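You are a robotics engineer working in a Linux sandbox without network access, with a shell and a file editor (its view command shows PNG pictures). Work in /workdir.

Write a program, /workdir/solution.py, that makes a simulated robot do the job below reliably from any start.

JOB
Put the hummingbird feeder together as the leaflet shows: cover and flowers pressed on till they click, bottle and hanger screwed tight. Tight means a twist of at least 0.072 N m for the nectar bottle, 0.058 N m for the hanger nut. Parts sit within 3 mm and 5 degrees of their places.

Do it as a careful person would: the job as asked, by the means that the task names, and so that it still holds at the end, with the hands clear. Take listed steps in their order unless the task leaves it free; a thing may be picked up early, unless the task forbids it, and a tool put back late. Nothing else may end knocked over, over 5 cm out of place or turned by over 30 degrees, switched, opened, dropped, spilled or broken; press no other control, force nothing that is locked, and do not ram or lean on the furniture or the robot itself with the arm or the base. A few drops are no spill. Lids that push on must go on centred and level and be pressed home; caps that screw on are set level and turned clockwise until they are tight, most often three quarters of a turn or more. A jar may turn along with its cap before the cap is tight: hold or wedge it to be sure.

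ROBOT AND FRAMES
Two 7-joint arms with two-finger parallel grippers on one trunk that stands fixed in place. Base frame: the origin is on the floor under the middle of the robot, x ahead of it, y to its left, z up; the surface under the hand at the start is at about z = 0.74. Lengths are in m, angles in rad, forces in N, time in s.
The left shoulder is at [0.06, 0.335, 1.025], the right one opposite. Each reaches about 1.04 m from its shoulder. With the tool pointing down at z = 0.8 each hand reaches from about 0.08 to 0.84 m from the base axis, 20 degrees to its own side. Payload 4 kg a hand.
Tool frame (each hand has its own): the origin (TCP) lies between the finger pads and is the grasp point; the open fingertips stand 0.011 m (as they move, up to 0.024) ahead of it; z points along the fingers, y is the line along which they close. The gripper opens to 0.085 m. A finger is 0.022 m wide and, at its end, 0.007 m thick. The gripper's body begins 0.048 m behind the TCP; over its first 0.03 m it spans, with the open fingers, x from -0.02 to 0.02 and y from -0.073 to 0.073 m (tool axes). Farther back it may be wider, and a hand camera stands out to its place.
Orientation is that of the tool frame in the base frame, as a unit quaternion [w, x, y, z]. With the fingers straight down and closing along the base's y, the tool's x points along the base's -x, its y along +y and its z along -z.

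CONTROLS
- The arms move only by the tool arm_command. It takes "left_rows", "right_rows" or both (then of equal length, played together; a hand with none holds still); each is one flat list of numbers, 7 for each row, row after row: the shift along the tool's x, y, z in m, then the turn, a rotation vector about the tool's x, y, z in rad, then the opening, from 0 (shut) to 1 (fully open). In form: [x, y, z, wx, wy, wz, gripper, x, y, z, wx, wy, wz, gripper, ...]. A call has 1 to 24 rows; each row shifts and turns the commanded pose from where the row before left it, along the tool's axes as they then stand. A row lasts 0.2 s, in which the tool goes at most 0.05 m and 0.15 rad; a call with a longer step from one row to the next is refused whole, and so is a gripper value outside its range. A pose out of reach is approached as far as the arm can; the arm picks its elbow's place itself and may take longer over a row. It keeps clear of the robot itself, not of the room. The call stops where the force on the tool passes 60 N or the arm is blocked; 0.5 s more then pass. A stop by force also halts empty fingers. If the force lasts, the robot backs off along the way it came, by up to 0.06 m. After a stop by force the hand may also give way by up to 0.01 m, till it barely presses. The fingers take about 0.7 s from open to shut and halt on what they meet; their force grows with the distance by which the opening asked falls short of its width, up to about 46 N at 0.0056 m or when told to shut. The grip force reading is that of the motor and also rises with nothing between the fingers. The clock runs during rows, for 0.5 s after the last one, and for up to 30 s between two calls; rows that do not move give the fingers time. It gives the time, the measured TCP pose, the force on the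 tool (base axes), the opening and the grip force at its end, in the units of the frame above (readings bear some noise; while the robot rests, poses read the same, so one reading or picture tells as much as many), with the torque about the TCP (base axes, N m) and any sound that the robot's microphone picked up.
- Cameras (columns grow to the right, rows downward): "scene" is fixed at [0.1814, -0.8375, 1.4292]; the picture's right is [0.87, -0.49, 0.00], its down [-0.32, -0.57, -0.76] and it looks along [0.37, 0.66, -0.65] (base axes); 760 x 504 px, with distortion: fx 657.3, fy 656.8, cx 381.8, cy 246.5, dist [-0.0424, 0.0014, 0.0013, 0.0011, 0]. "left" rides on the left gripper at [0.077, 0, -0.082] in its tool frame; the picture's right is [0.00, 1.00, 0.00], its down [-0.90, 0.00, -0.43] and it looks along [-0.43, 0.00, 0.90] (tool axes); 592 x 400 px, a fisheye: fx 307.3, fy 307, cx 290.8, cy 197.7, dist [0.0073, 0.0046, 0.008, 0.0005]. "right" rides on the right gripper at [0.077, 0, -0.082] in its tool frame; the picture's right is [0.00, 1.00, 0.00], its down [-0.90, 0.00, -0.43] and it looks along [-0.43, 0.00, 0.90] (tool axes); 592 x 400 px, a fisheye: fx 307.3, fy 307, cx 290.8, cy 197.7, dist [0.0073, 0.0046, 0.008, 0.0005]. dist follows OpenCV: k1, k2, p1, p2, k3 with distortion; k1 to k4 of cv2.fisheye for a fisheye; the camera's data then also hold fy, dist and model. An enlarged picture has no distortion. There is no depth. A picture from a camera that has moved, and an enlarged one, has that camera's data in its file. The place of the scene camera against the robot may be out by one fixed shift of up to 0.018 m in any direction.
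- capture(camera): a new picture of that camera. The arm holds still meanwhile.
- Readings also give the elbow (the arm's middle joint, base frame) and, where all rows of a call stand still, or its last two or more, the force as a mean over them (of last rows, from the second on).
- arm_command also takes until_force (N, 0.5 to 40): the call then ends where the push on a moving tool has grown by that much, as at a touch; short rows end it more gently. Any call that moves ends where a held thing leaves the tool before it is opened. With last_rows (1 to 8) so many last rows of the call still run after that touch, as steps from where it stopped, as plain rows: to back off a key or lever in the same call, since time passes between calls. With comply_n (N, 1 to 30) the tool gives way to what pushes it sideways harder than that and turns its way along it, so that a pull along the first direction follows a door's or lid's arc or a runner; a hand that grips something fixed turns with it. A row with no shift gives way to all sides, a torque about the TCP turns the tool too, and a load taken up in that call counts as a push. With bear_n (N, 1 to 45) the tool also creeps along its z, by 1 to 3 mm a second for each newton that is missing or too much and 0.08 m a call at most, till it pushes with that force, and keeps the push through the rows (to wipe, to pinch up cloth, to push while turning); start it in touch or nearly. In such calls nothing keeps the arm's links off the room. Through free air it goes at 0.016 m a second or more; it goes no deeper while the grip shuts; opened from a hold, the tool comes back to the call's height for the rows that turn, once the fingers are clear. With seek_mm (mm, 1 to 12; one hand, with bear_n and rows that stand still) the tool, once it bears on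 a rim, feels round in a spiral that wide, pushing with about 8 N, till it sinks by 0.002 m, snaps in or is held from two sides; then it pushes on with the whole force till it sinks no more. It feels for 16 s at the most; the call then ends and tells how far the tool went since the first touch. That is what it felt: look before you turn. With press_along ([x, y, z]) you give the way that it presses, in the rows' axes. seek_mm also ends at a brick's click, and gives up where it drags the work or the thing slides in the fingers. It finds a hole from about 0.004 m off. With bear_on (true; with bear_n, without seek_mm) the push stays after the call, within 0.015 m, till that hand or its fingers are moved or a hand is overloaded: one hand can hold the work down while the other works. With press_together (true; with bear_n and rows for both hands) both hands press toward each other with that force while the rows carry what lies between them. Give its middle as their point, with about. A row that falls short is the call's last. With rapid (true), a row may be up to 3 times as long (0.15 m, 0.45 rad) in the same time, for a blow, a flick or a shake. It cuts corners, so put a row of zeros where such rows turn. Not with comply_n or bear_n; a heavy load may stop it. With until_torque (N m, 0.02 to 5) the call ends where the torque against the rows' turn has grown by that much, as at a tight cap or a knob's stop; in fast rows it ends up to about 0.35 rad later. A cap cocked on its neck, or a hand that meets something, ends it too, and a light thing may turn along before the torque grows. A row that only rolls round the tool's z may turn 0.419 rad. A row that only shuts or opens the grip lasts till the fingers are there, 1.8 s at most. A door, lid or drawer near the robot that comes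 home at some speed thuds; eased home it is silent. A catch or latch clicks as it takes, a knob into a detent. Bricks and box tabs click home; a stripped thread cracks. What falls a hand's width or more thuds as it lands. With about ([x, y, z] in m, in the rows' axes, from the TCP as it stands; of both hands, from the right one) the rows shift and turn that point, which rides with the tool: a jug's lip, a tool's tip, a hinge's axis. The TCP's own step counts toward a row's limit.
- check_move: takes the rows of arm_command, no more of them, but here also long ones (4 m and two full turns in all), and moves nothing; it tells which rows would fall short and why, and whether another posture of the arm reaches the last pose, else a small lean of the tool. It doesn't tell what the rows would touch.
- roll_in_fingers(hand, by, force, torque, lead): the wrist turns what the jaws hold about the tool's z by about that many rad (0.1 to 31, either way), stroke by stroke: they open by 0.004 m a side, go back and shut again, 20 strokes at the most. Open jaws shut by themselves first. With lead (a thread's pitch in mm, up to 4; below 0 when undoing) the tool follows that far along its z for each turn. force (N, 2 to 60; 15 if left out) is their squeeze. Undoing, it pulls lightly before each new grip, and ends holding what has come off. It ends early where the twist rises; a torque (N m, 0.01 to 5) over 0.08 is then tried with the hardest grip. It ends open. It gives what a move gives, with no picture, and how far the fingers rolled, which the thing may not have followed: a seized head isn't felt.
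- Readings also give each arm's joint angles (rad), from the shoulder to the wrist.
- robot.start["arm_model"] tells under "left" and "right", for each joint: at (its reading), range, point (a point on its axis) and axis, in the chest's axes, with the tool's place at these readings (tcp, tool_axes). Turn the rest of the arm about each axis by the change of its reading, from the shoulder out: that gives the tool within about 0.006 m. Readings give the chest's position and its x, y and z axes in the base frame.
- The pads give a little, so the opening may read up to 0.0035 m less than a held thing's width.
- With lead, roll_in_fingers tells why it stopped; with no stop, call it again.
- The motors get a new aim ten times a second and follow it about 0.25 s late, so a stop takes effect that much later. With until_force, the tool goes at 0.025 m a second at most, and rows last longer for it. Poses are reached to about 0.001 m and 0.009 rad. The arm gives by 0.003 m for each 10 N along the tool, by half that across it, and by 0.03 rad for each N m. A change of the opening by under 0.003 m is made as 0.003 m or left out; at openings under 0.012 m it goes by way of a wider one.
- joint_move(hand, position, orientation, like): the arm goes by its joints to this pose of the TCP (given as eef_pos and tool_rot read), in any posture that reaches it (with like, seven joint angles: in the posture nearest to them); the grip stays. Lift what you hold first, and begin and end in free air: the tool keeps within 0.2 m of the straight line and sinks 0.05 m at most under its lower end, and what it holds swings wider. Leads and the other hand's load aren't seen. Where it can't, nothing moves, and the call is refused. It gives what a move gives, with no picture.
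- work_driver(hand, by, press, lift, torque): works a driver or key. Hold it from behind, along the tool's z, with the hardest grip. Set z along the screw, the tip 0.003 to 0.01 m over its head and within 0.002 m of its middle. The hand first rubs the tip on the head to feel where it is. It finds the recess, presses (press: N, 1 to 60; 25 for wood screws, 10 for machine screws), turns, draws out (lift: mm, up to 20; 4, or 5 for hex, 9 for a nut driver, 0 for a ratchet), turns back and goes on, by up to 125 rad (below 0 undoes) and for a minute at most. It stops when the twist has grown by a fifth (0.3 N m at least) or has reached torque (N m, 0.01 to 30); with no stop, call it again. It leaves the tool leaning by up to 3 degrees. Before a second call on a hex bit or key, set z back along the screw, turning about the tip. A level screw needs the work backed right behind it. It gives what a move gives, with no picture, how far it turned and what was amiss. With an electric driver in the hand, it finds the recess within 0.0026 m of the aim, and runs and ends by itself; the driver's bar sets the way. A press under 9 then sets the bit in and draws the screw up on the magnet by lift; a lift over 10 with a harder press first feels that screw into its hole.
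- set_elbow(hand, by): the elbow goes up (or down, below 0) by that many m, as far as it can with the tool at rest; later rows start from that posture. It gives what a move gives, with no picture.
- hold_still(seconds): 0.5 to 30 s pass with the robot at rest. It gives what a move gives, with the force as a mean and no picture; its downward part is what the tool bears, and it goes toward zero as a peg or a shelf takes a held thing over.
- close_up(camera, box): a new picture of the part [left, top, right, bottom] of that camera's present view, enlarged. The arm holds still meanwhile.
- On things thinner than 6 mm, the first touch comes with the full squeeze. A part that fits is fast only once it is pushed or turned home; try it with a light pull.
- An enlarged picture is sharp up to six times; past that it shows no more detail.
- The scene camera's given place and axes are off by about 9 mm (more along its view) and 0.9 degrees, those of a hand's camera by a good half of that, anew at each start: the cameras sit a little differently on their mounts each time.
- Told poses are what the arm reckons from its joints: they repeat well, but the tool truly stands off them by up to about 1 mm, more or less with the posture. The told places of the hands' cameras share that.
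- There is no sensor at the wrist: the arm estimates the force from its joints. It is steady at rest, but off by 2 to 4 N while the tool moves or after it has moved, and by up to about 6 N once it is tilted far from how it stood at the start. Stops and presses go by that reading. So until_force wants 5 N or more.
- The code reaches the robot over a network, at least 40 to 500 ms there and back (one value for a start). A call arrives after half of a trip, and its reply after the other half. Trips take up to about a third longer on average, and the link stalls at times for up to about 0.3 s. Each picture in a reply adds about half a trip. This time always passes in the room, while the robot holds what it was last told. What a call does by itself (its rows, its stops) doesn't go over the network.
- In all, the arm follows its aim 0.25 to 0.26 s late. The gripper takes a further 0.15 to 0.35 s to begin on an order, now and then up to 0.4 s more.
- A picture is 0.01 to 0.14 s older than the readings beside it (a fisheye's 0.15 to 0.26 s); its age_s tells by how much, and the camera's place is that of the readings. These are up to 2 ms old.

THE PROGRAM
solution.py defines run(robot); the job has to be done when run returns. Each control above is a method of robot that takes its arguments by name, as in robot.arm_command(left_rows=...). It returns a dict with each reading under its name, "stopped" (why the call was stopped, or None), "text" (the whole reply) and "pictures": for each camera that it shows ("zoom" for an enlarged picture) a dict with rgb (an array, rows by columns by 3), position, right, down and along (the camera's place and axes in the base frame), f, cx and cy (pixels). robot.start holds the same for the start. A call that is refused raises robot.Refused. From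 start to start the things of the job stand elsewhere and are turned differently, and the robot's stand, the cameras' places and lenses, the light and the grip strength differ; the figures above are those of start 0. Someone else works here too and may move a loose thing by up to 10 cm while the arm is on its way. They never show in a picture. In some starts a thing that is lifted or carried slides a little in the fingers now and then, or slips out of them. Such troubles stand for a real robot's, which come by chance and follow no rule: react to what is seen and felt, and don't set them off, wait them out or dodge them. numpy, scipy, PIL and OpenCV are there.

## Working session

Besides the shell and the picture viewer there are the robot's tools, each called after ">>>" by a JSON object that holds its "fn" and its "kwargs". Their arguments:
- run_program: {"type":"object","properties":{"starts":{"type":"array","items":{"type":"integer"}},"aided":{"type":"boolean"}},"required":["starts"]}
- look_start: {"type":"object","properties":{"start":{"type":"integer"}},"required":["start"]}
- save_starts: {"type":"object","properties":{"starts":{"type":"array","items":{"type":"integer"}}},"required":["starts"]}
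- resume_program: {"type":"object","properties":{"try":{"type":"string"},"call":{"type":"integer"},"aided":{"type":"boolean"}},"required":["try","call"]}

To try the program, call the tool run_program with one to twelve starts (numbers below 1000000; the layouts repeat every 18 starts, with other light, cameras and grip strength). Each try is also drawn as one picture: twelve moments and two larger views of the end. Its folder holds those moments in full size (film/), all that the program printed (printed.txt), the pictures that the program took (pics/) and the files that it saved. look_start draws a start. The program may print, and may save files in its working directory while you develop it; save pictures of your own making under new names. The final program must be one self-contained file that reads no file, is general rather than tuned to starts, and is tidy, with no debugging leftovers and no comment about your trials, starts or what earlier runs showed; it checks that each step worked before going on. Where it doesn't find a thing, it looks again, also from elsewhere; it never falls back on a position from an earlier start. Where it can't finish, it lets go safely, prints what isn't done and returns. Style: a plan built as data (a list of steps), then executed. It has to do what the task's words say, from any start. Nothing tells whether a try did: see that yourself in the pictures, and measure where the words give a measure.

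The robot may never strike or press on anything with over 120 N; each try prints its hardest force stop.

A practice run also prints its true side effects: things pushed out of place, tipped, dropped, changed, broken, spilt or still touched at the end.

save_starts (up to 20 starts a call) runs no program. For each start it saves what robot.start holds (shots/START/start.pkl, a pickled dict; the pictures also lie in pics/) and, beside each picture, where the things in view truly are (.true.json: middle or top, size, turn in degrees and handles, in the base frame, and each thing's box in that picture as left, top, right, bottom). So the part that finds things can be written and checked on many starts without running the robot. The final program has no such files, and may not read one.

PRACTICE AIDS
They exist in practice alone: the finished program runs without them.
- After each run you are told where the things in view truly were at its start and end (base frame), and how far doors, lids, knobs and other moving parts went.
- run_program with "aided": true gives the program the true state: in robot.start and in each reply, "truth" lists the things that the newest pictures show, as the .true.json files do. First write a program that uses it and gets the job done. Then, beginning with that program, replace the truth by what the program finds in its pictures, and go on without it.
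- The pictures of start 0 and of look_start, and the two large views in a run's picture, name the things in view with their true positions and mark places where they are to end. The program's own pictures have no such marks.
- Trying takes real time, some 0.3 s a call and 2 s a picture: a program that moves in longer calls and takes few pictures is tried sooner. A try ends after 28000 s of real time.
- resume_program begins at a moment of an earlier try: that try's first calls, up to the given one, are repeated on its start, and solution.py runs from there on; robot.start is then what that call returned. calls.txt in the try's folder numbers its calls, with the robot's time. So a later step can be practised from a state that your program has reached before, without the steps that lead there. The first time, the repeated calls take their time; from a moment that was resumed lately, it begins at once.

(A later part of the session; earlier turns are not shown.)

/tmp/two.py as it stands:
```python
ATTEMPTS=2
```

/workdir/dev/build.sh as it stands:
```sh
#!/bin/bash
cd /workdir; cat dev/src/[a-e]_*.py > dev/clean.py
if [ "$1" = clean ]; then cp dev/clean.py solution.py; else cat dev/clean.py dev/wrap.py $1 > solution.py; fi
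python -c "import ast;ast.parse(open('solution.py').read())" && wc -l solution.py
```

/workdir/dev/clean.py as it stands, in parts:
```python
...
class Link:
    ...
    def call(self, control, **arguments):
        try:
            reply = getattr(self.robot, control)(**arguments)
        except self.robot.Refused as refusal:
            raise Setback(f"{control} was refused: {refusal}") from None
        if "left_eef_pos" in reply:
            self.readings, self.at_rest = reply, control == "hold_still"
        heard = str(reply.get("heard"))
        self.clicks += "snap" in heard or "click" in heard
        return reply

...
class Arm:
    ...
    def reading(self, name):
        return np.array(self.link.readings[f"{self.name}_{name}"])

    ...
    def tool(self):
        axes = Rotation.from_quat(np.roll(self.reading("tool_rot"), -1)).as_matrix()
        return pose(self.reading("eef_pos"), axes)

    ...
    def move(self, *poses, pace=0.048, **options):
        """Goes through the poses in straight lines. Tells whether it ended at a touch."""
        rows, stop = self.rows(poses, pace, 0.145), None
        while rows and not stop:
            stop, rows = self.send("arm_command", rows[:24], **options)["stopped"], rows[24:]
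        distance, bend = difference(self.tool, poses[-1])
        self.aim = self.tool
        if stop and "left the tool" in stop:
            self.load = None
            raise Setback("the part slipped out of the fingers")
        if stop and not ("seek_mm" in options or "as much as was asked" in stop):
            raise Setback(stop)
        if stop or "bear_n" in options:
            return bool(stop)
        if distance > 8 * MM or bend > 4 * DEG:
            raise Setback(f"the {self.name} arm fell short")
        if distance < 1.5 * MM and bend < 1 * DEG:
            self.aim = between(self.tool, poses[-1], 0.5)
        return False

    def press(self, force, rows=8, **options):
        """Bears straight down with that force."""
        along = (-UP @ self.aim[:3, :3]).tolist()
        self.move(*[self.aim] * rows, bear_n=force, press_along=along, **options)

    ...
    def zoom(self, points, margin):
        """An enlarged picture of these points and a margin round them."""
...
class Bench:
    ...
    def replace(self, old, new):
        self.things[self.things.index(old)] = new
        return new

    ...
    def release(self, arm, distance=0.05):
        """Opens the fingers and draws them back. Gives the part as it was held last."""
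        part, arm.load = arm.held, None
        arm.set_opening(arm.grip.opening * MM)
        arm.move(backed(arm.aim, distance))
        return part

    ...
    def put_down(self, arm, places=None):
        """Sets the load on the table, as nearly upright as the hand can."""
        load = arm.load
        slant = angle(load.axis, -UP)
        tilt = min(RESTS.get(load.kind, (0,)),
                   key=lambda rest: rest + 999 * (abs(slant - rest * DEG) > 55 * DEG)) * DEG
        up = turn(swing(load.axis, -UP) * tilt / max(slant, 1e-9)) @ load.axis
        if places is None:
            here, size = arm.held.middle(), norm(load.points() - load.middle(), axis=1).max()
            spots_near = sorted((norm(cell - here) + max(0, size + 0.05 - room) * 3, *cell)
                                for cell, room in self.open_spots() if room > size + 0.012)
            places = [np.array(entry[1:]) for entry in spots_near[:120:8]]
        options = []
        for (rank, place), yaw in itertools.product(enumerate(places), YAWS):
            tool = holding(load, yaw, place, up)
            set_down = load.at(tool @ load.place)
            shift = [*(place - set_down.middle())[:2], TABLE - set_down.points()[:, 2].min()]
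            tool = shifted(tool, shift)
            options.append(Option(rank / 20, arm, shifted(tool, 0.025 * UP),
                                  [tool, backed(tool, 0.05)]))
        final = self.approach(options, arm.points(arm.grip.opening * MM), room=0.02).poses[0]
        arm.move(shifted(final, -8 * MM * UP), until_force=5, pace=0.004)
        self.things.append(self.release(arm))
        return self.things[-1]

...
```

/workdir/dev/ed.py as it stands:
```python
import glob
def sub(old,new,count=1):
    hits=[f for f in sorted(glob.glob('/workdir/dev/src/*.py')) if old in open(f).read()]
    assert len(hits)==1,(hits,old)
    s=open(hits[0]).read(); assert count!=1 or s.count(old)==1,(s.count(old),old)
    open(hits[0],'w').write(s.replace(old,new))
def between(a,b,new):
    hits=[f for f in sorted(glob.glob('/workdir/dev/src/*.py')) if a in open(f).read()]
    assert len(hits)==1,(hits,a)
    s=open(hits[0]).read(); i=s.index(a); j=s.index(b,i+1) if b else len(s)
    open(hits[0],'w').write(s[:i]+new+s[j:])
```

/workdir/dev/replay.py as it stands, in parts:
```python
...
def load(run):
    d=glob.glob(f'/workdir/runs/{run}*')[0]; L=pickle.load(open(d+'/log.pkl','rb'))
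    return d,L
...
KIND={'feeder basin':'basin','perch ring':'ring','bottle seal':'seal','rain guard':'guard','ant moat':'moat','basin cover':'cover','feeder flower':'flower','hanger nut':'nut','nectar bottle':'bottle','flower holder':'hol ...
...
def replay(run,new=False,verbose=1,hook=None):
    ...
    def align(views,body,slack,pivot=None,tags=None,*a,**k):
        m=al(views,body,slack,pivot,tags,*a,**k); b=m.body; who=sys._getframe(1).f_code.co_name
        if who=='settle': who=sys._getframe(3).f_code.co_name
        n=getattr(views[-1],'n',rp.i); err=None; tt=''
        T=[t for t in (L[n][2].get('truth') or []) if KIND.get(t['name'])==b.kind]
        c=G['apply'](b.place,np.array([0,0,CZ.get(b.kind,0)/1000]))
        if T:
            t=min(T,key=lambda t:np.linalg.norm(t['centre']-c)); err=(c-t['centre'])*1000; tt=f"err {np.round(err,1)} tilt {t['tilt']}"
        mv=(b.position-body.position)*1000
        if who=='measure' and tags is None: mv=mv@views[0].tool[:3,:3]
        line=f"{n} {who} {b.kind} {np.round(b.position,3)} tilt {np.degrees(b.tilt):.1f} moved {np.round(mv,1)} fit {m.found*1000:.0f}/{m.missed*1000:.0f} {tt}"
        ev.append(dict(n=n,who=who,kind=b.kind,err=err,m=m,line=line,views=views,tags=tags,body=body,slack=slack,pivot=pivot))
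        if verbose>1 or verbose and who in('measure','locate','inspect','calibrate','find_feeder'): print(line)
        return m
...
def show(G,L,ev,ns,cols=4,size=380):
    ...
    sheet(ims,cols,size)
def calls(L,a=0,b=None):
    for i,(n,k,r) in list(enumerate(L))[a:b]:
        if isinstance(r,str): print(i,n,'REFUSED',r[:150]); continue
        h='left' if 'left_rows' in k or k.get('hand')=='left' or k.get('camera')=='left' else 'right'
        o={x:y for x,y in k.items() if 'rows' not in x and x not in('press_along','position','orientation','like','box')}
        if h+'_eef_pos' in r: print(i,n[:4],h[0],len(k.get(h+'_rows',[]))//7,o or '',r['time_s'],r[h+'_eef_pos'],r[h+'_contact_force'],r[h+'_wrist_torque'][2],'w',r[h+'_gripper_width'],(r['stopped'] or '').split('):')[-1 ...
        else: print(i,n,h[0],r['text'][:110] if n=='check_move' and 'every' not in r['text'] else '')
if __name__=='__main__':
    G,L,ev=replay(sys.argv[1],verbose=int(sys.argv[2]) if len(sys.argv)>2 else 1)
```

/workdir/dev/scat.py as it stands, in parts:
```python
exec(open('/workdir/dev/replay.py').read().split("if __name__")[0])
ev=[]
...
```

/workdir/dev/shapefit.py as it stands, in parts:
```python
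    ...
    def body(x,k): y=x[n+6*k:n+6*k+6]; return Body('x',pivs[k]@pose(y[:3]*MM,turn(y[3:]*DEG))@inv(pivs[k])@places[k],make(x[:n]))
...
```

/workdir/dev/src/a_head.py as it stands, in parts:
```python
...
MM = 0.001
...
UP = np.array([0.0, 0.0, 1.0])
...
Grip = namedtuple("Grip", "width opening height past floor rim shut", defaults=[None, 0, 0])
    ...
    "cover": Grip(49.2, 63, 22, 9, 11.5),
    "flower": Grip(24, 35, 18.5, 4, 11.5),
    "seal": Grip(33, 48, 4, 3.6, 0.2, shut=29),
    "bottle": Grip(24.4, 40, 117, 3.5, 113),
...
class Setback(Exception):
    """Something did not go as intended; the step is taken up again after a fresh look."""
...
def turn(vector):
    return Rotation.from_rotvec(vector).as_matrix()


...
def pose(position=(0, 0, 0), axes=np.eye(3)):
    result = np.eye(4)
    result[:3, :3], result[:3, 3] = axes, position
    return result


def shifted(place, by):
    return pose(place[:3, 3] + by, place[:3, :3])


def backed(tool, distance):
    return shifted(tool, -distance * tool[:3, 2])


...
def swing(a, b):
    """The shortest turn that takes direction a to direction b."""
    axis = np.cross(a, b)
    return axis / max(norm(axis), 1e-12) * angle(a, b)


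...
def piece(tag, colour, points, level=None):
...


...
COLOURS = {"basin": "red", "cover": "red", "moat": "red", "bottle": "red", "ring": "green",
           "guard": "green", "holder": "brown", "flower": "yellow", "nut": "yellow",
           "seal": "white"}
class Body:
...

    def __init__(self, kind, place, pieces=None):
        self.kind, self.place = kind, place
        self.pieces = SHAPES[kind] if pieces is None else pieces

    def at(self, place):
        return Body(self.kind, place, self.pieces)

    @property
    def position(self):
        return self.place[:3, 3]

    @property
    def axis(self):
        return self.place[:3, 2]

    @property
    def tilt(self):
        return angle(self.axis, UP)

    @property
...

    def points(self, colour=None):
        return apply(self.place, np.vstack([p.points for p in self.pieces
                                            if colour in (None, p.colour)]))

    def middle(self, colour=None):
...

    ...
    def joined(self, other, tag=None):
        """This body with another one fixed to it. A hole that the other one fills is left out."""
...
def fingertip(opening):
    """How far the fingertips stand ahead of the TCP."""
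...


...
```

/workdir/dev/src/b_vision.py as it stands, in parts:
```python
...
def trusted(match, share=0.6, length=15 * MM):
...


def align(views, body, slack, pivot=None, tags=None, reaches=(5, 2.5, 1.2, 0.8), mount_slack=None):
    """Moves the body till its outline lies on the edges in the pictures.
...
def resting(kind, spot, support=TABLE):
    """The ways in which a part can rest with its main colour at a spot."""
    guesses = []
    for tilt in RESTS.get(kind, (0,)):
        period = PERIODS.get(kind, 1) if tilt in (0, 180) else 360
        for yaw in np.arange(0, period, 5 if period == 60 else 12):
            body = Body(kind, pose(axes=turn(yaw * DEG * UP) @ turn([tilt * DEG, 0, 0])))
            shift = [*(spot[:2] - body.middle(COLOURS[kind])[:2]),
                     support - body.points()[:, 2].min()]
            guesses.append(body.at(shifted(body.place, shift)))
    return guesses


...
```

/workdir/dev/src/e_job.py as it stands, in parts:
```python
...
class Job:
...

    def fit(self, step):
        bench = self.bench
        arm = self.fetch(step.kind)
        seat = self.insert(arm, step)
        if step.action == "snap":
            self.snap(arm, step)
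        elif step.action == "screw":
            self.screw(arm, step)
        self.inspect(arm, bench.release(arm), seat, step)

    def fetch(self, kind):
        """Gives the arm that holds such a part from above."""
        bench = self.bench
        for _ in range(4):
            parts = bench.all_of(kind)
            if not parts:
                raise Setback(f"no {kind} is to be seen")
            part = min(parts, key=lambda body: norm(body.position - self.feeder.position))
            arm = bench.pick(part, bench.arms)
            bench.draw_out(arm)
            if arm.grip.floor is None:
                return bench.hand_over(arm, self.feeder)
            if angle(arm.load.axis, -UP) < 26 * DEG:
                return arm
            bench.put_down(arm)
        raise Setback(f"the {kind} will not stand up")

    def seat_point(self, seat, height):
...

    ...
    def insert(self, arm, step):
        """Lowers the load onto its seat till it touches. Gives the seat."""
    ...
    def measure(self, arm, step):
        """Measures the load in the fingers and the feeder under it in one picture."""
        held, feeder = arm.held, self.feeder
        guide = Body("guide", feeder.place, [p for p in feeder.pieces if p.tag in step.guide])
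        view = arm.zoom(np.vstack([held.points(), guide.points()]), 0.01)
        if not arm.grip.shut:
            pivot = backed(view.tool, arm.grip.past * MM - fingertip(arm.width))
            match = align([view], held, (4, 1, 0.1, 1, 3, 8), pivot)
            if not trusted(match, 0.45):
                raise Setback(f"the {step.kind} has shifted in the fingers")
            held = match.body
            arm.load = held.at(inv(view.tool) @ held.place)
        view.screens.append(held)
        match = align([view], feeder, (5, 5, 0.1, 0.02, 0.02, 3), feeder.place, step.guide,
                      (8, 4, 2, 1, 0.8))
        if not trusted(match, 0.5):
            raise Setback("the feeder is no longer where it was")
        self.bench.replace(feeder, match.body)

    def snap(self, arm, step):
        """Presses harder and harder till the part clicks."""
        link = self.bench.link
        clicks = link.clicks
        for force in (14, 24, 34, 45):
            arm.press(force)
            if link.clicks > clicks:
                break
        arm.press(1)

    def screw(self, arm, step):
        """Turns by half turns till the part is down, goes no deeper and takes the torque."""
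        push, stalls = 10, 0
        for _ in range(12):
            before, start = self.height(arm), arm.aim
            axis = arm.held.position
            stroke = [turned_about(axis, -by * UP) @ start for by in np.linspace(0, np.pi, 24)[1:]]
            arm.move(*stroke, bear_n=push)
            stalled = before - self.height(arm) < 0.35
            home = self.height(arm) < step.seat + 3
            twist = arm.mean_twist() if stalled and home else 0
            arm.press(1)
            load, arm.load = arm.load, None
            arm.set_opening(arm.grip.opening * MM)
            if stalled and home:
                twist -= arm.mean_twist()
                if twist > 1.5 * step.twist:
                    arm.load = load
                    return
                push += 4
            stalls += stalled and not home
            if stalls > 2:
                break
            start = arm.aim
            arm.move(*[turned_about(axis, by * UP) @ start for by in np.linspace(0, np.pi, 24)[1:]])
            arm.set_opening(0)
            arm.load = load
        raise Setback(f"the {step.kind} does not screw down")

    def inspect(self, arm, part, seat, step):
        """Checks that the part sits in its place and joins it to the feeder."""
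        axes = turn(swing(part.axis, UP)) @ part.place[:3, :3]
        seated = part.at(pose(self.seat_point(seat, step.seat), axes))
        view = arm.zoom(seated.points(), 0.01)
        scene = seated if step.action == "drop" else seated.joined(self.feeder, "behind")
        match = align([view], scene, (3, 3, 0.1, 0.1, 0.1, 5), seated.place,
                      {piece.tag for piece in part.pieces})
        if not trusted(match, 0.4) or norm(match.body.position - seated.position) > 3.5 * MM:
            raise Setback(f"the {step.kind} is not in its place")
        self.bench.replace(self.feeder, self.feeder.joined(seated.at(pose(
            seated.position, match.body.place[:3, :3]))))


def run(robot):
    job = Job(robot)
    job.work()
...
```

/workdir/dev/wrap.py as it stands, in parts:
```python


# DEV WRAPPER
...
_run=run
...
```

```bash
cd /workdir; cat > /tmp/r.py <<'E'
exec(open('/workdir/dev/replay.py').read().split("if __name__")[0])
G,L,ev=replay('022_start0',verbose=0)
for e in ev:
    if e['who'] in('measure','inspect','find_feeder') and e['kind']!='basin' or e['who']=='find_feeder': print(e['line'])
pickle.dump([(e['n'],e['who'],e['kind']) for e in ev],open('/tmp/ev.pkl','wb'))
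for i,(n,k,r) in enumerate(L):
    if isinstance(r,dict) and (r.get('heard') or 'left the' in str(r.get('stopped'))): print(i,r.get('heard'),k.get('bear_n'),end='; ')
bad=[e['n'] for e in ev if e['who'] in('measure','inspect') and not G['trusted'](e['m'],0.5)]
print(bad); show(G,L,ev,bad[:6],cols=3,size=500)
E
python /tmp/r.py
```

```text
>>> [138] cover: the cover has shifted in the fingers
>>> [255] flower: the flower is not in its place
>>> [369] flower: the flower does not go in
>>> [467] flower: the part slipped out of the fingers
>>> [601] flower: no flower is to be seen
>>> [660] flower: no flower is to be seen
log ends
112 measure ring [ 0.563 -0.076  0.794] tilt 0.2 moved [-3.6  0.2 -0.2] fit 1376/198 err [1.1 0.2 0.1] tilt 0
120 inspect ring [ 0.559 -0.079  0.746] tilt 0.0 moved [-1. -0.  0.] fit 1204/107 err [0.8 0.5 0.3] tilt 0
133 measure cover [ 0.56  -0.159  0.794] tilt 0.3 moved [ 0.2 -0.3  0. ] fit 302/101 err [1.1 1.1 0.2] tilt 0
138 measure cover [ 0.56  -0.157  0.793] tilt 2.8 moved [ 2.5  0.1 -0. ] fit 106/306 err [0.5 2.1 5.2] tilt 0
194 measure cover [ 0.614 -0.136  0.793] tilt 0.6 moved [ 1.  -0.3 -0.1] fit 285/117 err [ 1.   0.5 -0.4] tilt 0
206 inspect cover [ 0.56  -0.078  0.761] tilt 0.0 moved [0.3 1.  0.1] fit 509/37 err [ 0.5  0.5 -0.1] tilt 0
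218 measure flower [ 0.553 -0.061  0.796] tilt 0.1 moved [0.2 0.7 0. ] fit 64/16 err [ 1.2  1.1 -0.7] tilt 2
231 inspect flower [ 0.528 -0.045  0.761] tilt 0.0 moved [ 0.5  0.5 -0. ] fit 100/17 err [1.2 0.7 0.2] tilt 0
243 measure flower [ 0.533 -0.146  0.796] tilt 1.2 moved [-0.1 -0.8  0. ] fit 73/7 err [ 1.1  0.4 -1. ] tilt 0
255 inspect flower [ 0.543 -0.119  0.761] tilt 0.0 moved [-4.2  1.8  0. ] fit 66/24 err [ 1.5 -0.2  0.2] tilt 0
331 measure flower [ 0.61  -0.123  0.796] tilt 1.7 moved [1.6 0.5 0.1] fit 76/3 err [0.1 0.9 0.5] tilt 0
344 inspect flower [ 0.587 -0.107  0.761] tilt 0.0 moved [0.3 0.7 0. ] fit 67/27 err [0.6 0.1 0.2] tilt 0
356 measure flower [ 0.528 -0.142  0.796] tilt 1.4 moved [ 0.5 -0.3  0. ] fit 76/3 err [1.6 0.6 0.1] tilt 1
363 measure flower [ 0.527 -0.144  0.796] tilt 0.9 moved [ 0.5 -1.   0. ] fit 73/3 err [ 1.7  0.1 -0.3] tilt 1
447 measure flower [ 0.571 -0.059  0.796] tilt 0.4 moved [-0.3  0.8  0. ] fit 52/25 err [ 1.4 -0.1 -0.1] tilt 0
457 inspect flower [ 0.564 -0.029  0.761] tilt 0.0 moved [-0.1  0.7 -0. ] fit 97/20 err [ 1.  -0.1  0.2] tilt 0
567 measure flower [ 0.488 -0.101  0.796] tilt 2.9 moved [2.6 0.5 0. ] fit 72/7 err [ 1.1  0.9 -0.5] tilt 0
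580 inspect flower [ 0.512 -0.089  0.761] tilt 0.0 moved [-0.5 -1.8  0. ] fit 61/25 err [0.7 0.3 0.2] tilt 0
592 measure flower [ 0.57  -0.065  0.795] tilt 0.3 moved [-0.2 -1.  -0. ] fit 64/6 err [ 0.5  0.6 -0.8] tilt 1
601 inspect flower [ 0.597 -0.058  0.761] tilt 0.0 moved [-1.1  1.1  0. ] fit 79/36 err [0.5 0.1 0.2] tilt 0
201 snap 34; 222 snap None; 246 snap None; 335 snap None; 452 snap 14; 467 None None; 571 snap None; 576 pop 1; 577 snap None; 596 snap 14; [138]
```

View /tmp/m.png

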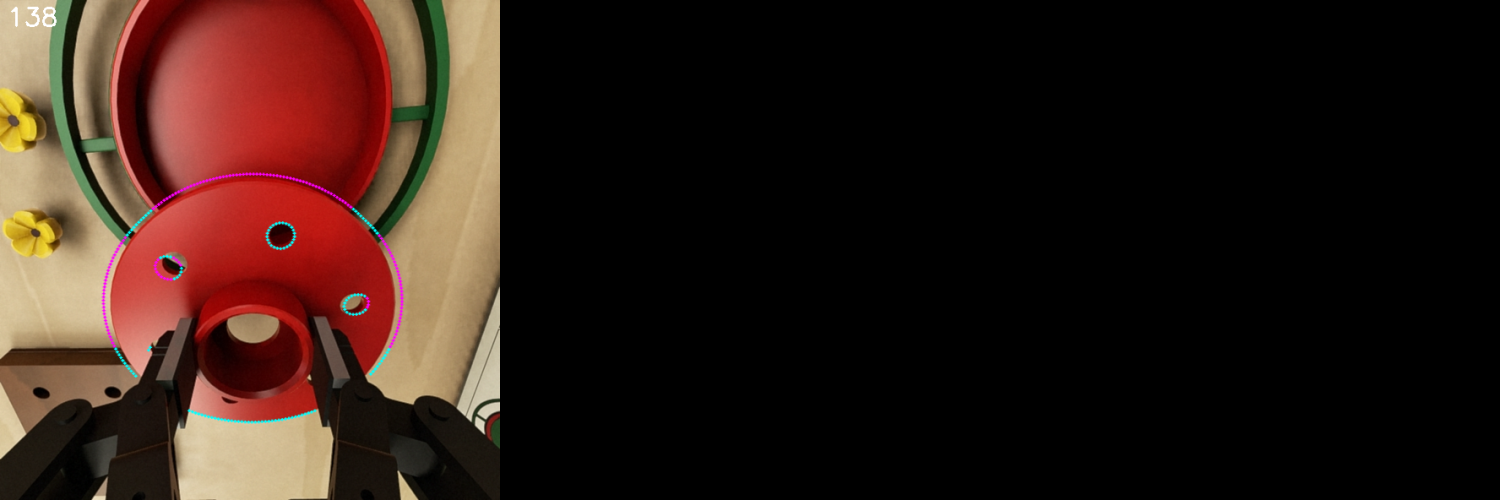

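```bash
cd /workdir; cat >> dev/replay.py <<'E'
E
python - <<'E'
s=open('/workdir/dev/replay.py').read()
a=s.index('def calls'); b=s.index("if __name__")
s=s[:a]+'''def calls(L,a=0,b=None,name=None):
    for i,(n,k,r) in list(enumerate(L))[a:b]:
        if isinstance(r,str): print(i,n,'REFUSED',r[:150]); continue
        if n=='hold_still' and k['seconds']==0.7 or n=='check_move' and 'every' in r['text']: continue
        h='left' if 'left_rows' in k or k.get('hand')=='left' or k.get('camera')=='left' else 'right'
        o=' '.join(f'{x[:7]}={y}' for x,y in k.items() if 'rows' not in x and x not in('press_along','position','orientation','like','box','about','hand'))
        if h+'_eef_pos' in r:
            st=(r['stopped'] or ''); st='touch' if 'as much as' in st else st.split('):')[-1][:60]
            print(i,n[:4] if n!='arm_command' else '',h[0],len(k.get(h+'_rows',[]))//7,o,*np.round(np.array(r[h+'_eef_pos'])*1000,1),'F',*np.round(r[h+'_contact_force']).astype(int),'w',round(r[h+'_gripper_width']*1000,1),st,r.get('heard',''))
        else: print(i,n,h[0],r['text'][:110] if n=='check_move' else '',*([(t['centre'],t['tilt']) for t in r.get('truth') or [] if KIND.get(t['name'])==name] if name else []))
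'''+s[b:]
open('/workdir/dev/replay.py','w').write(s)
E
cat > /tmp/r.py <<'E'
exec(open('/workdir/dev/replay.py').read().split("if __name__")[0])
d,L=load('022_start0')
calls(L,124,139,'cover'); print(); calls(L,243,256,'basin'); print(); calls(L,356,370,'basin'); print(); calls(L,461,469); print(L[467][2]['text'][:300]); calls(L,567,581,'basin')
E
python /tmp/r.py
```

```text
125 close_up r  ([0.59, -0.272, 0.756], 0)
127  r 2  590.3 -271.4 833.7 F 0 2 -2 w 62.8  
128  r 2 until_f=10 590.1 -272.1 773.8 F 2 0 -1 w 62.8  
129  r 1  590.5 -272.2 774.2 F 0 0 0 w 47.2  
131  r 6  560.2 -159.4 828.5 F 1 4 -2 w 47.2  
133 close_up r  ([0.559, -0.16, 0.81], 0)
134  r 7  559.5 -79.0 805.4 F 0 2 -1 w 47.2  
135  r 4 until_f=6 559.7 -78.8 801.1 F 1 2 0 w 47.2 touch 
136  r 3  559.0 -159.6 827.0 F 1 2 -3 w 47.2  
138 close_up r  ([0.559, -0.16, 0.804], 0)

243 close_up r  ([0.558, -0.078, 0.754], 0)
244  r 4  547.9 -120.3 816.1 F 0 3 -1 w 23.2  
245  r 1  547.8 -120.2 815.7 F 0 2 -1 w 23.2  
246  r 5 until_f=6 548.0 -119.6 799.5 F -2 2 0 w 23.2 touch snap
247  r 8 bear_n=14 548.9 -119.1 799.5 F -2 1 14 w 23.2  
248  r 8 bear_n=24 549.3 -118.9 799.5 F -4 -1 24 w 23.2  
249  r 8 bear_n=34 550.0 -118.6 799.4 F -7 -1 34 w 23.2  
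250  r 8 bear_n=45 551.4 -117.8 796.1 F -8 -5 44 w 23.2  
251  r 8 bear_n=1 548.5 -119.0 796.3 F 2 2 3 w 23.2  
252  r 1  547.6 -119.2 795.6 F 2 2 0 w 34.8  
253  r 2  548.1 -118.2 846.4 F 1 1 -2 w 34.8  
255 close_up r  ([0.555, -0.076, 0.754], 0)

356 close_up r  ([0.554, -0.075, 0.754], 0)
357  r 4  544.7 -116.5 822.4 F -4 0 13 w 23.6  
358  r 1  544.9 -116.4 822.4 F -2 0 13 w 23.6  
359  r 1  544.9 -116.4 822.5 F -2 1 12 w 23.6  
360  r 5 until_f=6 543.6 -117.0 822.5 F 1 1 -2 w 23.6 touch 
361  r 2  527.7 -143.9 835.8 F 1 2 0 w 23.6  
363 close_up r  ([0.554, -0.075, 0.754], 0)
364  r 4  543.8 -117.4 822.5 F -2 -1 12 w 23.2  
365  r 1  545.3 -116.0 822.4 F -2 -1 13 w 23.2  
366  r 1  545.3 -116.1 822.4 F 0 1 12 w 23.2  
367  r 5 until_f=6 545.3 -117.1 822.6 F 0 0 0 w 23.2 touch 
368  r 8 bear_n=12 seek_mm=4 545.2 -117.4 822.5 F 1 0 6 w 23.2  
369  r 2  525.5 -142.8 829.9 F 1 1 0 w 23.2  

461 close_up r 
463  r 2  333.1 -82.8 838.5 F 1 0 0 w 34.8  
464  r 2 until_f=10 331.8 -83.6 778.5 F 1 0 1 w 34.8  
465  r 1  331.9 -83.7 778.5 F 1 0 1 w 24.0  
467  r 8  461.7 -122.3 815.9 F 2 2 -1 w 0.0  the held thing left the tool; the commanded pose is now the 
468  l 1  378.4 460.7 1059.0 F -1 1 0 w 85.2  
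time_s: 678.8
left_eef_pos: [0.379, 0.4602, 1.0588]
left_tool_rot: [0.0, -0.707, 0.708, -0.001]
left_contact_force: [-1.3, 0.8, 0.1]
left_wrist_torque: [-0.25, -0.24, 0.06]
left_gripper_width: 0.0852
left_finger_force: 0.0
left_joint angles: [-0.77, 0.113, -0.422, 1.709, 0.045, 1.328, 1.911]
left_el
567 close_up r  ([0.553, -0.073, 0.754], 0)
568  r 4  511.6 -86.6 815.0 F 1 2 -1 w 24.0  
569  r 1  512.5 -87.3 815.2 F 1 2 0 w 24.0  
570  r 1  511.4 -86.6 814.9 F 1 0 -2 w 24.0  
571  r 5 until_f=6 511.8 -87.4 800.1 F 2 0 0 w 24.0 touch snap
572  r 8 bear_n=14 512.7 -86.7 799.7 F -1 -3 14 w 24.0  
573  r 8 bear_n=24 513.0 -86.4 799.6 F -3 -5 25 w 24.0  
574  r 8 bear_n=34 513.5 -86.2 799.3 F -4 -5 34 w 24.0  
575  r 8 bear_n=45 514.6 -85.2 796.1 F -6 -6 45 w 24.0  
576  r 8 bear_n=1 512.4 -86.3 796.8 F 2 0 2 w 24.0  pop
577  r 1  511.8 -87.2 795.7 F 0 1 -1 w 35.2  snap
578  r 2  514.2 -86.1 846.1 F 0 0 -2 w 35.2  
580 close_up r  ([0.555, -0.074, 0.754], 0)
```

```bash
cd /workdir; cat > /tmp/r.py <<'E'
exec(open('/workdir/dev/replay.py').read().split("if __name__")[0])
out=[]
for rn in('022_start2','022_start0'):
    G,L,ev=replay(rn,verbose=0)
    if rn[-1]=='2':
        n=[e['n'] for e in ev if e['who']=='inspect'][-1]; calls(L,n,n+4); print([e['line'] for e in ev if e['kind']=='seal'])
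        print([(i,r['heard'],k.get('bear_n')) for i,(n,k,r) in enumerate(L) if isinstance(r,dict) and r.get('heard')])
    for e in ev:
        if e['who']=='measure' and e['tags'] is None:
            v=e['views'][0]; v.screens=v.screens[:1]
            m=G['align']([v],e['body'],(4,1,4,1,3,8),e['pivot'],reaches=(8,4,2,1,.8))
            x=ev.pop(); print(e['n'],e['kind'],'fixed',np.round(e['err'],1),'free',np.round(x['err'],1),f"{m.found*1000:.0f}/{m.missed*1000:.0f}", 'tilt %.1f'%np.degrees(m.body.tilt),x['line'][-7:])
E
python /tmp/r.py
```

```text
>>> [316] seal: no free way within reach
>>> [381] seal: no free way within reach
log ends
316 close_up r 
317  l 1  380.7 460.5 1059.6 F 1 0 0 w 28.1  
318  r 1  570.0 -34.4 846.5 F 1 0 -1 w 46.7  
319  r 14  379.3 -459.3 1060.8 F 1 0 0 w 46.7  
['76 examine seal [ 0.339 -0.025  0.733] tilt 0.0 moved [-0.1  0.6  1.3] fit 218/3 err [-7.4  0.2 -6.7] tilt 0', '76 take_stock seal [ 0.343 -0.032  0.732] tilt 0.0 moved [-0.8  0.8  0. ] fit 217/4 err [-3.1 -7.4 -8. ] tilt 0', '376 examine seal [ 0.343 -0.032  0.732] tilt 0.0 moved [-0.1 -0.5  0. ] fit 219/9 err [-3.3 -6.7 -8. ] tilt 0']
[(174, 'snap', 24), (196, 'snap', 14), (218, 'snap', 14), (240, 'snap', 14), (261, 'snap', None), (265, 'pop', 45), (267, 'snap', None), (287, 'snap', 14), (307, 'snap', None)]
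147 ring fixed [ 0.4  0.2 -0.2] free [0.2 0.3 0.1] 1424/192 tilt 0.3  tilt 0
168 cover fixed [0.3 0.2 0.3] free [0.4 0.2 0.9] 303/102 tilt 0.3  tilt 0
191 flower fixed [-0.9 -0.7 -0.4] free [-0.6 -0.6  0.1] 70/7 tilt 0.1  tilt 0
213 flower fixed [0.2 0.  0.2] free [-0.6 -0.5 -1.3] 68/10 tilt 0.5  tilt 0
235 flower fixed [ 0.6 -0.7  0.6] free [ 0.3 -1.1 -0.2] 67/16 tilt 0.4  tilt 0
257 flower fixed [ 0.1 -1.  -0.2] free [ 0.  -0.8 -0.1] 76/0 tilt 1.0  tilt 0
282 flower fixed [ 0.  -0.6 -0.3] free [ 0.1 -0.8 -0.6] 49/32 tilt 0.6  tilt 0
304 flower fixed [ 0.3  0.1 -0.2] free [ 0.6 -0.9 -1.6] 80/-0 tilt 0.5  tilt 1
>>> [138] cover: the cover has shifted in the fingers
>>> [255] flower: the flower is not in its place
>>> [369] flower: the flower does not go in
>>> [467] flower: the part slipped out of the fingers
>>> [601] flower: no flower is to be seen
>>> [660] flower: no flower is to be seen
log ends
112 ring fixed [1.1 0.2 0.1] free [0.9 0.3 0.4] 1368/196 tilt 0.0  tilt 0
133 cover fixed [1.1 1.1 0.2] free [ 1.   1.1 -0.1] 300/102 tilt 0.3  tilt 0
138 cover fixed [0.5 2.1 5.2] free [0.4 0.5 0.4] 316/104 tilt 0.3  tilt 0
194 cover fixed [ 1.   0.5 -0.4] free [ 1.   0.5 -0.1] 290/113 tilt 0.3  tilt 0
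218 flower fixed [ 1.2  1.1 -0.7] free [ 1.2  1.  -0.7] 65/16 tilt 0.1  tilt 2
243 flower fixed [ 1.1  0.4 -1. ] free [ 0.6 -0.3 -2.3] 76/2 tilt 1.1  tilt 0
331 flower fixed [0.1 0.9 0.5] free [ 1.3  0.2 -1.2] 78/3 tilt 0.9  tilt 0
356 flower fixed [1.6 0.6 0.1] free [ 0.9 -0.8 -2.3] 79/2 tilt 1.1  tilt 1
363 flower fixed [ 1.7  0.1 -0.3] free [ 1.1 -1.  -2.1] 77/3 tilt 0.7  tilt 1
447 flower fixed [ 1.4 -0.1 -0.1] free [ 1.4 -0.3 -0.4] 56/21 tilt 0.4  tilt 0
567 flower fixed [ 1.1  0.9 -0.5] free [-0.   0.3 -1.9] 72/5 tilt 0.2  tilt 0
592 flower fixed [ 0.5  0.6 -0.8] free [ 0.9  0.7 -0.3] 65/7 tilt 0.4  tilt 1
```

```bash
cd /workdir; cat > /tmp/e.py <<'E'
exec(open('/workdir/dev/ed.py').read())
sub('''    def points(self, colour=None):''','''    @property
    def bottom(self):
        return min(self.points()[:, 2].min(), self.position[2])

    def points(self, colour=None):''')
sub('''            shift = [*(spot[:2] - body.middle(COLOURS[kind])[:2]),
                     support - body.points()[:, 2].min()]
''','''            shift = [*(spot - body.middle(COLOURS[kind]))[:2], support - body.bottom]
''')
sub('TABLE - set_down.points()[:, 2].min()]','TABLE - set_down.bottom]')
sub('Grip(24, 35, 18.5, 4, 11.5)','Grip(24, 35, 18.5, 5.5, 12.5)')
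sub('''        self.clicks += "snap" in heard or "click" in heard
''','''        self.clicks += heard.count("snap") + heard.count("click") - heard.count("pop")
''')
between('''    def fit(self, step):''','''    def fetch''','''    def fit(self, step):
        bench = self.bench
        arm = self.fetch(step.kind)
        clicks = bench.link.clicks
        seat = self.insert(arm, step)
        if step.action == "snap":
            self.snap(arm, step, clicks + 1)
        elif step.action == "screw":
            self.screw(arm, step)
        self.inspect(arm, bench.release(arm), seat, step)

''')
between('''        if not arm.grip.shut:
            pivot''','''        view.screens.append(held)''','''        if not arm.grip.shut:
            pivot = backed(view.tool, arm.grip.past * MM - fingertip(arm.width))
            match = align([view], held, (4, 1, 4, 1, 3, 8), pivot, reaches=(9, 5, 2.5, 1.2, 0.8))
            slide = (match.body.position - held.position) @ view.tool[:3, 2]
            if abs(slide) < max(MM, 30 * MM ** 2 / held.radius):
                match = align([view], held, (4, 1, 0.1, 1, 3, 8), pivot)
            if not trusted(match, 0.45):
                raise Setback(f"the {step.kind} has shifted in the fingers")
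            held = match.body
            arm.load = held.at(inv(view.tool) @ held.place)
''')
between('''    def snap(self, arm, step):''','''    def screw''','''    def snap(self, arm, step, clicks):
        """Presses harder and harder till so many clicks have been heard."""
        link = self.bench.link
        for force in (12, 18, 26, 35, 45):
            if link.clicks < clicks:
                arm.press(force)
        if arm.reading("contact_force")[2] > 5:
            arm.press(2)
        if link.clicks < clicks:
            raise Setback(f"the {step.kind} does not click")

''')
between('''    def inspect(self''','''def run''','''    def inspect(self, arm, part, seat, step):
        """Checks that the part sits in its place and joins it to the feeder."""
        axes = turn(swing(part.axis, UP)) @ part.place[:3, :3]
        seated = part.at(pose(self.seat_point(seat, step.seat), axes))
        view = arm.zoom(seated.points(), 0.012)
        scene = seated if step.action == "drop" else seated.joined(self.feeder, "behind")
        match = align([view], scene, (4, 4, 0.1, 0.1, 0.1, 5), seated.place,
                      {piece.tag for piece in part.pieces})
        shift = match.body.position - seated.position
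        if not trusted(match, 0.4) or norm(shift) > 6 * MM:
            raise Setback(f"the {step.kind} is not in its place")
        feeder = self.feeder.joined(part.at(shifted(match.body.place, -shift)))
        self.bench.replace(self.feeder, feeder)


''')
E
python /tmp/e.py; dev/build.sh /tmp/two.py
```

```text
1479 solution.py
```

>>> {"fn": "run_program", "kwargs": {"starts": [2,3], "aided": true}}

```text
start 2: the program ran to its end; ended at 394 s after 398 calls; force stops 0; side effects: none; picture: runs/023_start2/film.png
truly, at the start (base frame, m): feeder basin middle [0.541, -0.005, 0.754], turned -94.0 degrees; perch ring middle [0.579, 0.225, 0.747], turned 174.0 degrees; bottle seal middle [0.346, -0.025, 0.744], turned 4.0 degrees; rain guard middle [0.59, -0.389, 0.757], turned 22.0 degrees; ant moat middle [0.426, 0.071, 0.75], turned 155.0 degrees; basin cover middle [0.609, -0.181, 0.756], turned -101.0 degrees; feeder flower middle [0.407, -0.078, 0.751], turned -64.0 degrees; feeder flower middle [0.488, -0.122, 0.751], turned 97.0 degrees; feeder flower middle [0.405, -0.412, 0.751], turned 96.0 degrees; feeder flower middle [0.661, -0.017, 0.751], turned 88.0 degrees; feeder flower middle [0.349, -0.078, 0.751], turned -2.0 degrees; feeder flower middle [0.437, -0.142, 0.751], turned -129.0 degrees; nectar bottle middle [0.39, 0.266, 0.769], turned 98.0 degrees; hanger nut middle [0.713, 0.422, 0.748], turned -159.0 degrees; flower holder middle [0.435, -0.245, 0.749], turned -90.0 degrees; leaflet middle [0.827, -0.033, 0.873], turned -86.0 degrees
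truly, at the end (base frame, m): feeder basin middle [0.541, -0.003, 0.754], turned -93.0 degrees; perch ring middle [0.542, -0.003, 0.753], turned 165.0 degrees; bottle seal middle [0.346, -0.025, 0.744], turned 0.0 degrees; rain guard middle [0.59, -0.389, 0.757], turned 22.0 degrees; ant moat middle [0.426, 0.071, 0.75], turned 155.0 degrees; basin cover middle [0.541, -0.003, 0.777], turned -104.0 degrees; feeder flower middle [0.509, 0.028, 0.772], turned -62.0 degrees; feeder flower middle [0.53, -0.047, 0.772], turned 98.0 degrees; feeder flower middle [0.498, -0.016, 0.772], turned 157.0 degrees; feeder flower middle [0.585, 0.009, 0.772], turned 97.0 degrees; feeder flower middle [0.552, 0.04, 0.772], turned -4.0 degrees; feeder flower middle [0.573, -0.035, 0.772], turned -118.0 degrees; nectar bottle middle [0.39, 0.266, 0.769], turned 98.0 degrees; hanger nut middle [0.713, 0.422, 0.748], turned -159.0 degrees; flower holder middle [0.435, -0.245, 0.749], turned -90.0 degrees
seal: the fingers missed the seal
seal: the fingers missed the seal
Not done: seal, bottle, guard, moat, nut
calls 398 time 394.0

start 3: the program ran to its end; ended at 208 s after 168 calls; force stops 0; side effects: none; picture: runs/023_start3/film.png
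truly, at the start (base frame, m): feeder basin middle [0.556, 0.079, 0.754], turned -86.0 degrees; perch ring middle [0.587, 0.306, 0.747], turned 166.0 degrees; bottle seal middle [0.627, 0.581, 0.744], turned -96.0 degrees; rain guard middle [0.564, -0.371, 0.757], turned 58.0 degrees; ant moat middle [0.837, 0.424, 0.75], turned -163.0 degrees; basin cover middle [0.628, -0.132, 0.756], turned -83.0 degrees; feeder flower middle [0.653, -0.255, 0.751], turned -119.0 degrees; feeder flower middle [0.505, -0.035, 0.751], turned -72.0 degrees; feeder flower middle [0.359, -0.143, 0.751], turned -169.0 degrees; feeder flower middle [0.449, 0.034, 0.751], turned -172.0 degrees; feeder flower middle [0.726, 0.098, 0.751], turned -134.0 degrees; feeder flower middle [0.752, -0.083, 0.751], turned 83.0 degrees; nectar bottle middle [0.547, 0.494, 0.769], turned -162.0 degrees; hanger nut middle [0.405, 0.359, 0.748], turned 32.0 degrees; flower holder middle [0.485, -0.145, 0.749], turned -90.0 degrees
truly, at the end (base frame, m): feeder basin middle [0.556, 0.079, 0.754], turned -86.0 degrees; perch ring middle [0.559, 0.123, 0.767], turned 174.0 degrees; bottle seal middle [0.627, 0.581, 0.744], turned -96.0 degrees; rain guard middle [0.564, -0.371, 0.757], turned 58.0 degrees; ant moat middle [0.837, 0.424, 0.75], turned -163.0 degrees; basin cover middle [0.628, -0.132, 0.756], turned -83.0 degrees; feeder flower middle [0.653, -0.255, 0.751], turned -119.0 degrees; feeder flower middle [0.505, -0.035, 0.751], turned -72.0 degrees; feeder flower middle [0.359, -0.143, 0.751], turned -169.0 degrees; feeder flower middle [0.449, 0.034, 0.751], turned -172.0 degrees; feeder flower middle [0.726, 0.098, 0.751], turned -134.0 degrees; feeder flower middle [0.752, -0.083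, 0.751], turned 83.0 degrees; nectar bottle middle [0.547, 0.494, 0.769], turned -162.0 degrees; hanger nut middle [0.405, 0.359, 0.748], turned 32.0 degrees
ring: the part slipped out of the fingers
ring: no ring is to be seen
Not done: ring, cover, flower, flower, flower, flower, flower, flower, seal, bottle, guard, moat, nut
calls 168 time 207.8
```

```bash
cd /workdir; cat > /tmp/r.py <<'E'
exec(open('/workdir/dev/replay.py').read().split("if __name__")[0])
G,L,ev=replay('023_start2',verbose=0)
e=[e for e in ev if e['kind']=='seal' and e['who']=='locate'][0]; print(e['line']); calls(L,e['n'],e['n']+6); print([L[i][2].get('left_finger_force') for i in range(e['n'],e['n']+6)],[L[i][2].get('right_finger_force') for i in range(e['n'],e['n']+6)])
G,L,ev=replay('023_start3',verbose=0)
e=[e for e in ev if e['kind']=='ring' and e['who']=='locate'][0]; print(e['line']); calls(L,e['n'],e['n']+12,'ring')
print([t for t in L[-3][2].get('truth',[]) if 'ring' in t['name']])
E
python /tmp/r.py; ls runs/023_start3/film | head -20
```

```text
>>> [320] seal: the fingers missed the seal
>>> [395] seal: the fingers missed the seal
log ends
316 locate seal [ 0.345 -0.024  0.74 ] tilt 0.0 moved [ 0.  -0.  -0.1] fit 164/22 err [-0.6  0.8 -0.1] tilt 0
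316 close_up r 
318  r 2  345.6 -23.9 823.8 F 0 0 -1 w 48.5  
319  r 2 until_f=10 345.3 -23.9 763.6 F 1 0 0 w 48.5  
320  r 1  345.3 -24.0 763.8 F 1 0 0 w 28.1  
321  l 1  380.3 459.5 1061.0 F 2 1 1 w 28.1  
[None, None, 0.1, 0.0, 0.1, 0.1] [None, None, 0.0, 0.1, 4.1, 3.9]
>>> [96] ring: the part slipped out of the fingers
>>> [165] ring: no ring is to be seen
log ends
90 locate ring [0.588 0.306 0.74 ] tilt 0.0 moved [-0.1  0.3  0. ] fit 1702/190 err [0.6 0.1 0.3] tilt 0
90 close_up l  ([0.587, 0.306, 0.747], 0)
92  l 2  503.3 307.6 828.7 F 1 -1 -1 w 15.6  
93  l 2 until_f=10 502.3 309.6 768.2 F 0 0 1 w 15.6  
94  l 1  502.4 309.6 768.4 F 0 0 1 w 3.7  
96  l 8  469.9 78.4 821.6 F 0 -1 0 w 0.0  the held thing left the tool; the commanded pose is now the 
97  r 1  381.1 -460.7 1061.2 F 2 -1 -1 w 85.1  
98  l 1  469.9 78.5 821.7 F 1 0 1 w 12.0  
99  l 13  380.9 459.4 1060.6 F 1 -1 -1 w 12.0  
100 join l 0  380.3 459.5 1059.3 F -1 -1 0 w 12.0  
101 join r 0  380.3 -459.2 1059.8 F 2 0 -1 w 85.1  
[{'name': 'perch ring', 'centre': [0.559, 0.123, 0.767], 'size': [0.174, 0.171, 0.015], 'yaw': 174.0, 'tilt': 17, 'foot_top_z': [0.734, 0.8]}]
00_0s.png
01_16s.png
02_27s.png
03_46s.png
04_61s.png
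05_80s.png
06_94s.png
07_115s.png
08_131s.png
09_157s.png
10_177s.png
11_208s.png
```

View /workdir/runs/023_start3/film.png

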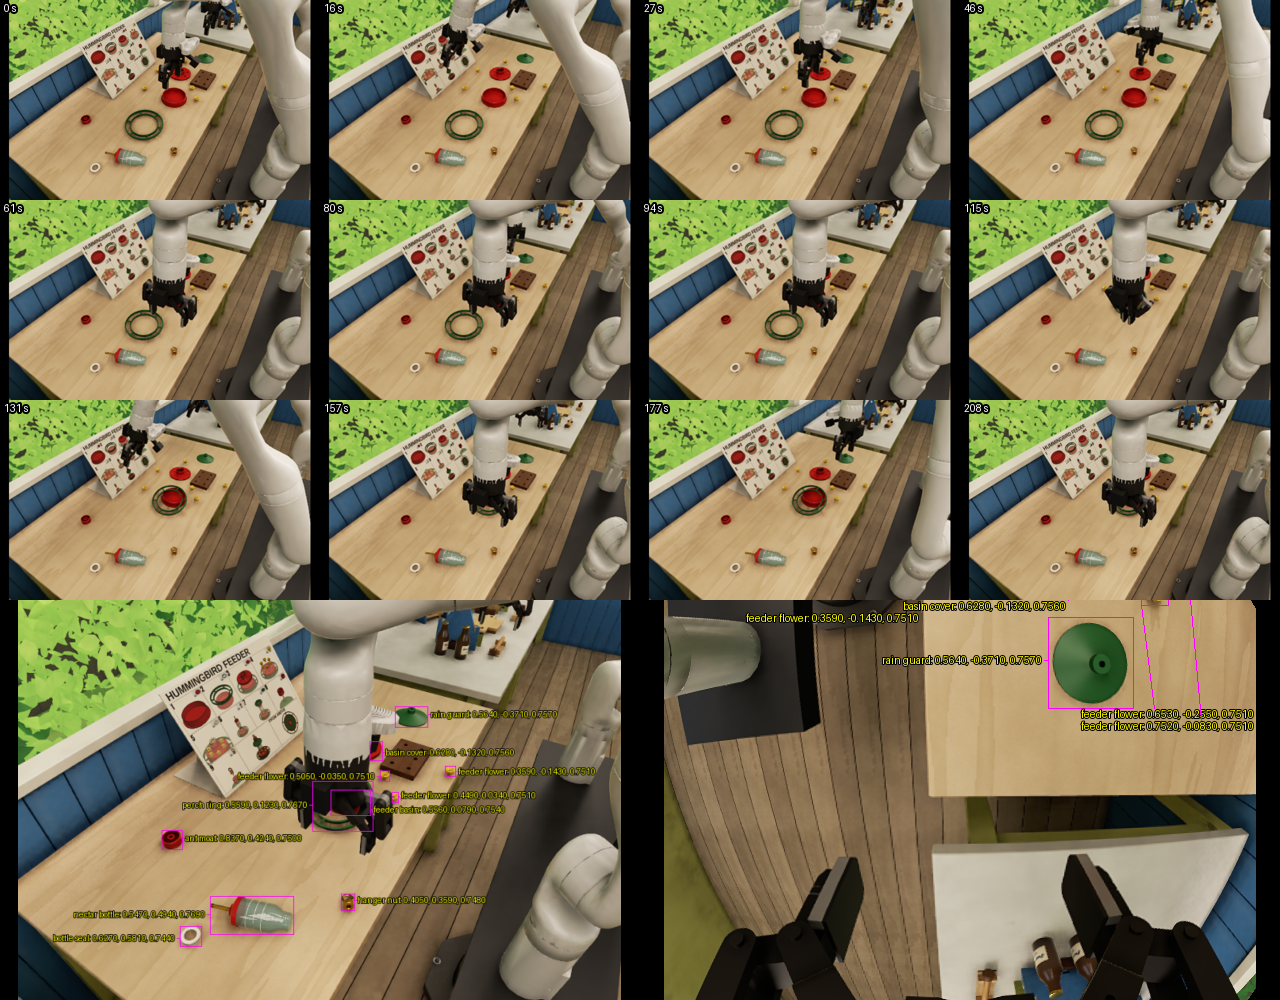

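```bash
cd /workdir; grep -l -i "seal" runs/0[01]*/solution.py | head -20; grep -n -i -B1 -A12 "seal" runs/01[0-2]_start0/printed.txt | cut -c1-200 | head -60; python - <<'E'
exec(open('/workdir/dev/replay.py').read().split("if __name__")[0])
d,L=load('023_start2')
for i in (319,320,321,322,394,395): print(i,L[i][0],{k:(np.round(v[-1:],3) if 'rows' in k else v) for k,v in L[i][1].items()},[ (L[i][2].get(h+'_gripper_width'),L[i][2].get(h+'_finger_force')) for h in('left','right')])
E
```

```text
runs/004_start0/solution.py
runs/007_start0/solution.py
runs/009_start0/solution.py
runs/010_start2/solution.py
runs/011_start0/solution.py
runs/012_start0/solution.py
runs/018_start0/solution.py
runs/019_start0/solution.py
runs/019_start2/solution.py
runs/011_start0/printed.txt-1-([0.444, -0.014, 0.744], 16.0, 0)
runs/011_start0/printed.txt:2:seal grip t 223.2 [ 0.4434 -0.0136  0.7637] F [-0.1, -1.8, 2.3] T [0.09, 0.0, 0.08] w 0.0296 2.5 stop  []
runs/011_start0/printed.txt-3-([0.445, -0.013, 0.823], 15.0, 0)
runs/011_start0/printed.txt-4-touch t 227.8 [ 0.566  -0.0886  0.8169] F [-0.2, 2.4, 4.1] T [-0.44, 0.15, 0.04] w 0.0296 2.0 stop  []
runs/011_start0/printed.txt-5-[ 0.      0.6    -0.6683] ([0.567, -0.088, 0.796], 15.0, 0)
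runs/011_start0/printed.txt-6- t 229.2 [ 0.5656 -0.0875  0.8146] F [0.0, 0.1, 1.6] T [-0.06, 0.02, -0.01] w 0.0464 0.4 stop  []
runs/011_start0/printed.txt-7-([0.567, -0.088, 0.776], 14.0, 0)
runs/011_start0/printed.txt-8-arc right [-0.4 -0.6 -0.1] [-0.899, 0.452, -1.422, 1.676, 0.456, 1.41, 2.557] None
runs/011_start0/printed.txt-9-arc left [-0.1321  0.7041  0.7   ] [-0.058, 0.286, 0.028, 2.204, -0.014, 0.651, 0.339] None
runs/011_start0/printed.txt-10-arc left [-0.4  0.5 -0.8] [-1.103, 2.094, -1.244, 2.393, -0.248, -0.244, 2.419] None
runs/011_start0/printed.txt-11-bottle ([0.42, 0.08, 0.901], 114.0, 1)
runs/011_start0/printed.txt-12-arc right [-0.1    -1.5     0.5431] [0.4, 0.792, -1.082, 1.052, 0.675, 1.632, 2.262] None
runs/011_start0/printed.txt-13-bottle ([0.42, 0.08, 0.901], 114.0, 1) [0.4198 0.0799 0.9573]
runs/011_start0/printed.txt-14-arc left [0.1 0.3 1.5] [-0.782, 0.316, -0.908, 1.951, 0.295, 1.012, 1.834] None
319 arm_command {'until_force': 10, 'right_rows': array([0.565])} [(0.016, 0.0), (0.0485, 0.1)]
320 arm_command {'right_rows': array([0.341])} [(0.016, 0.1), (0.0281, 4.1)]
321 arm_command {'left_rows': array([0.329])} [(0.0281, 0.1), (0.0281, 3.9)]
322 arm_command {'right_rows': array([0.472])} [(0.0281, 0.2), (0.0408, 0.0)]
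394 arm_command {'until_force': 10, 'right_rows': array([0.565])} [(0.0852, 0.1), (0.0485, 0.0)]
395 arm_command {'right_rows': array([0.341])} [(0.0852, 0.1), (0.0281, 3.9)]
```

```bash
cd /workdir; cat > /tmp/e.py <<'E'
exec(open('/workdir/dev/ed.py').read())
sub('Grip(33, 48, 4, 3.6, 0.2, shut=29)','Grip(29, 48, 4, 3.6, 0.2, shut=29)')
E
python /tmp/e.py; echo "ATTEMPTS=1" > /tmp/one.py; dev/build.sh /tmp/one.py
```

```text
1479 solution.py
```

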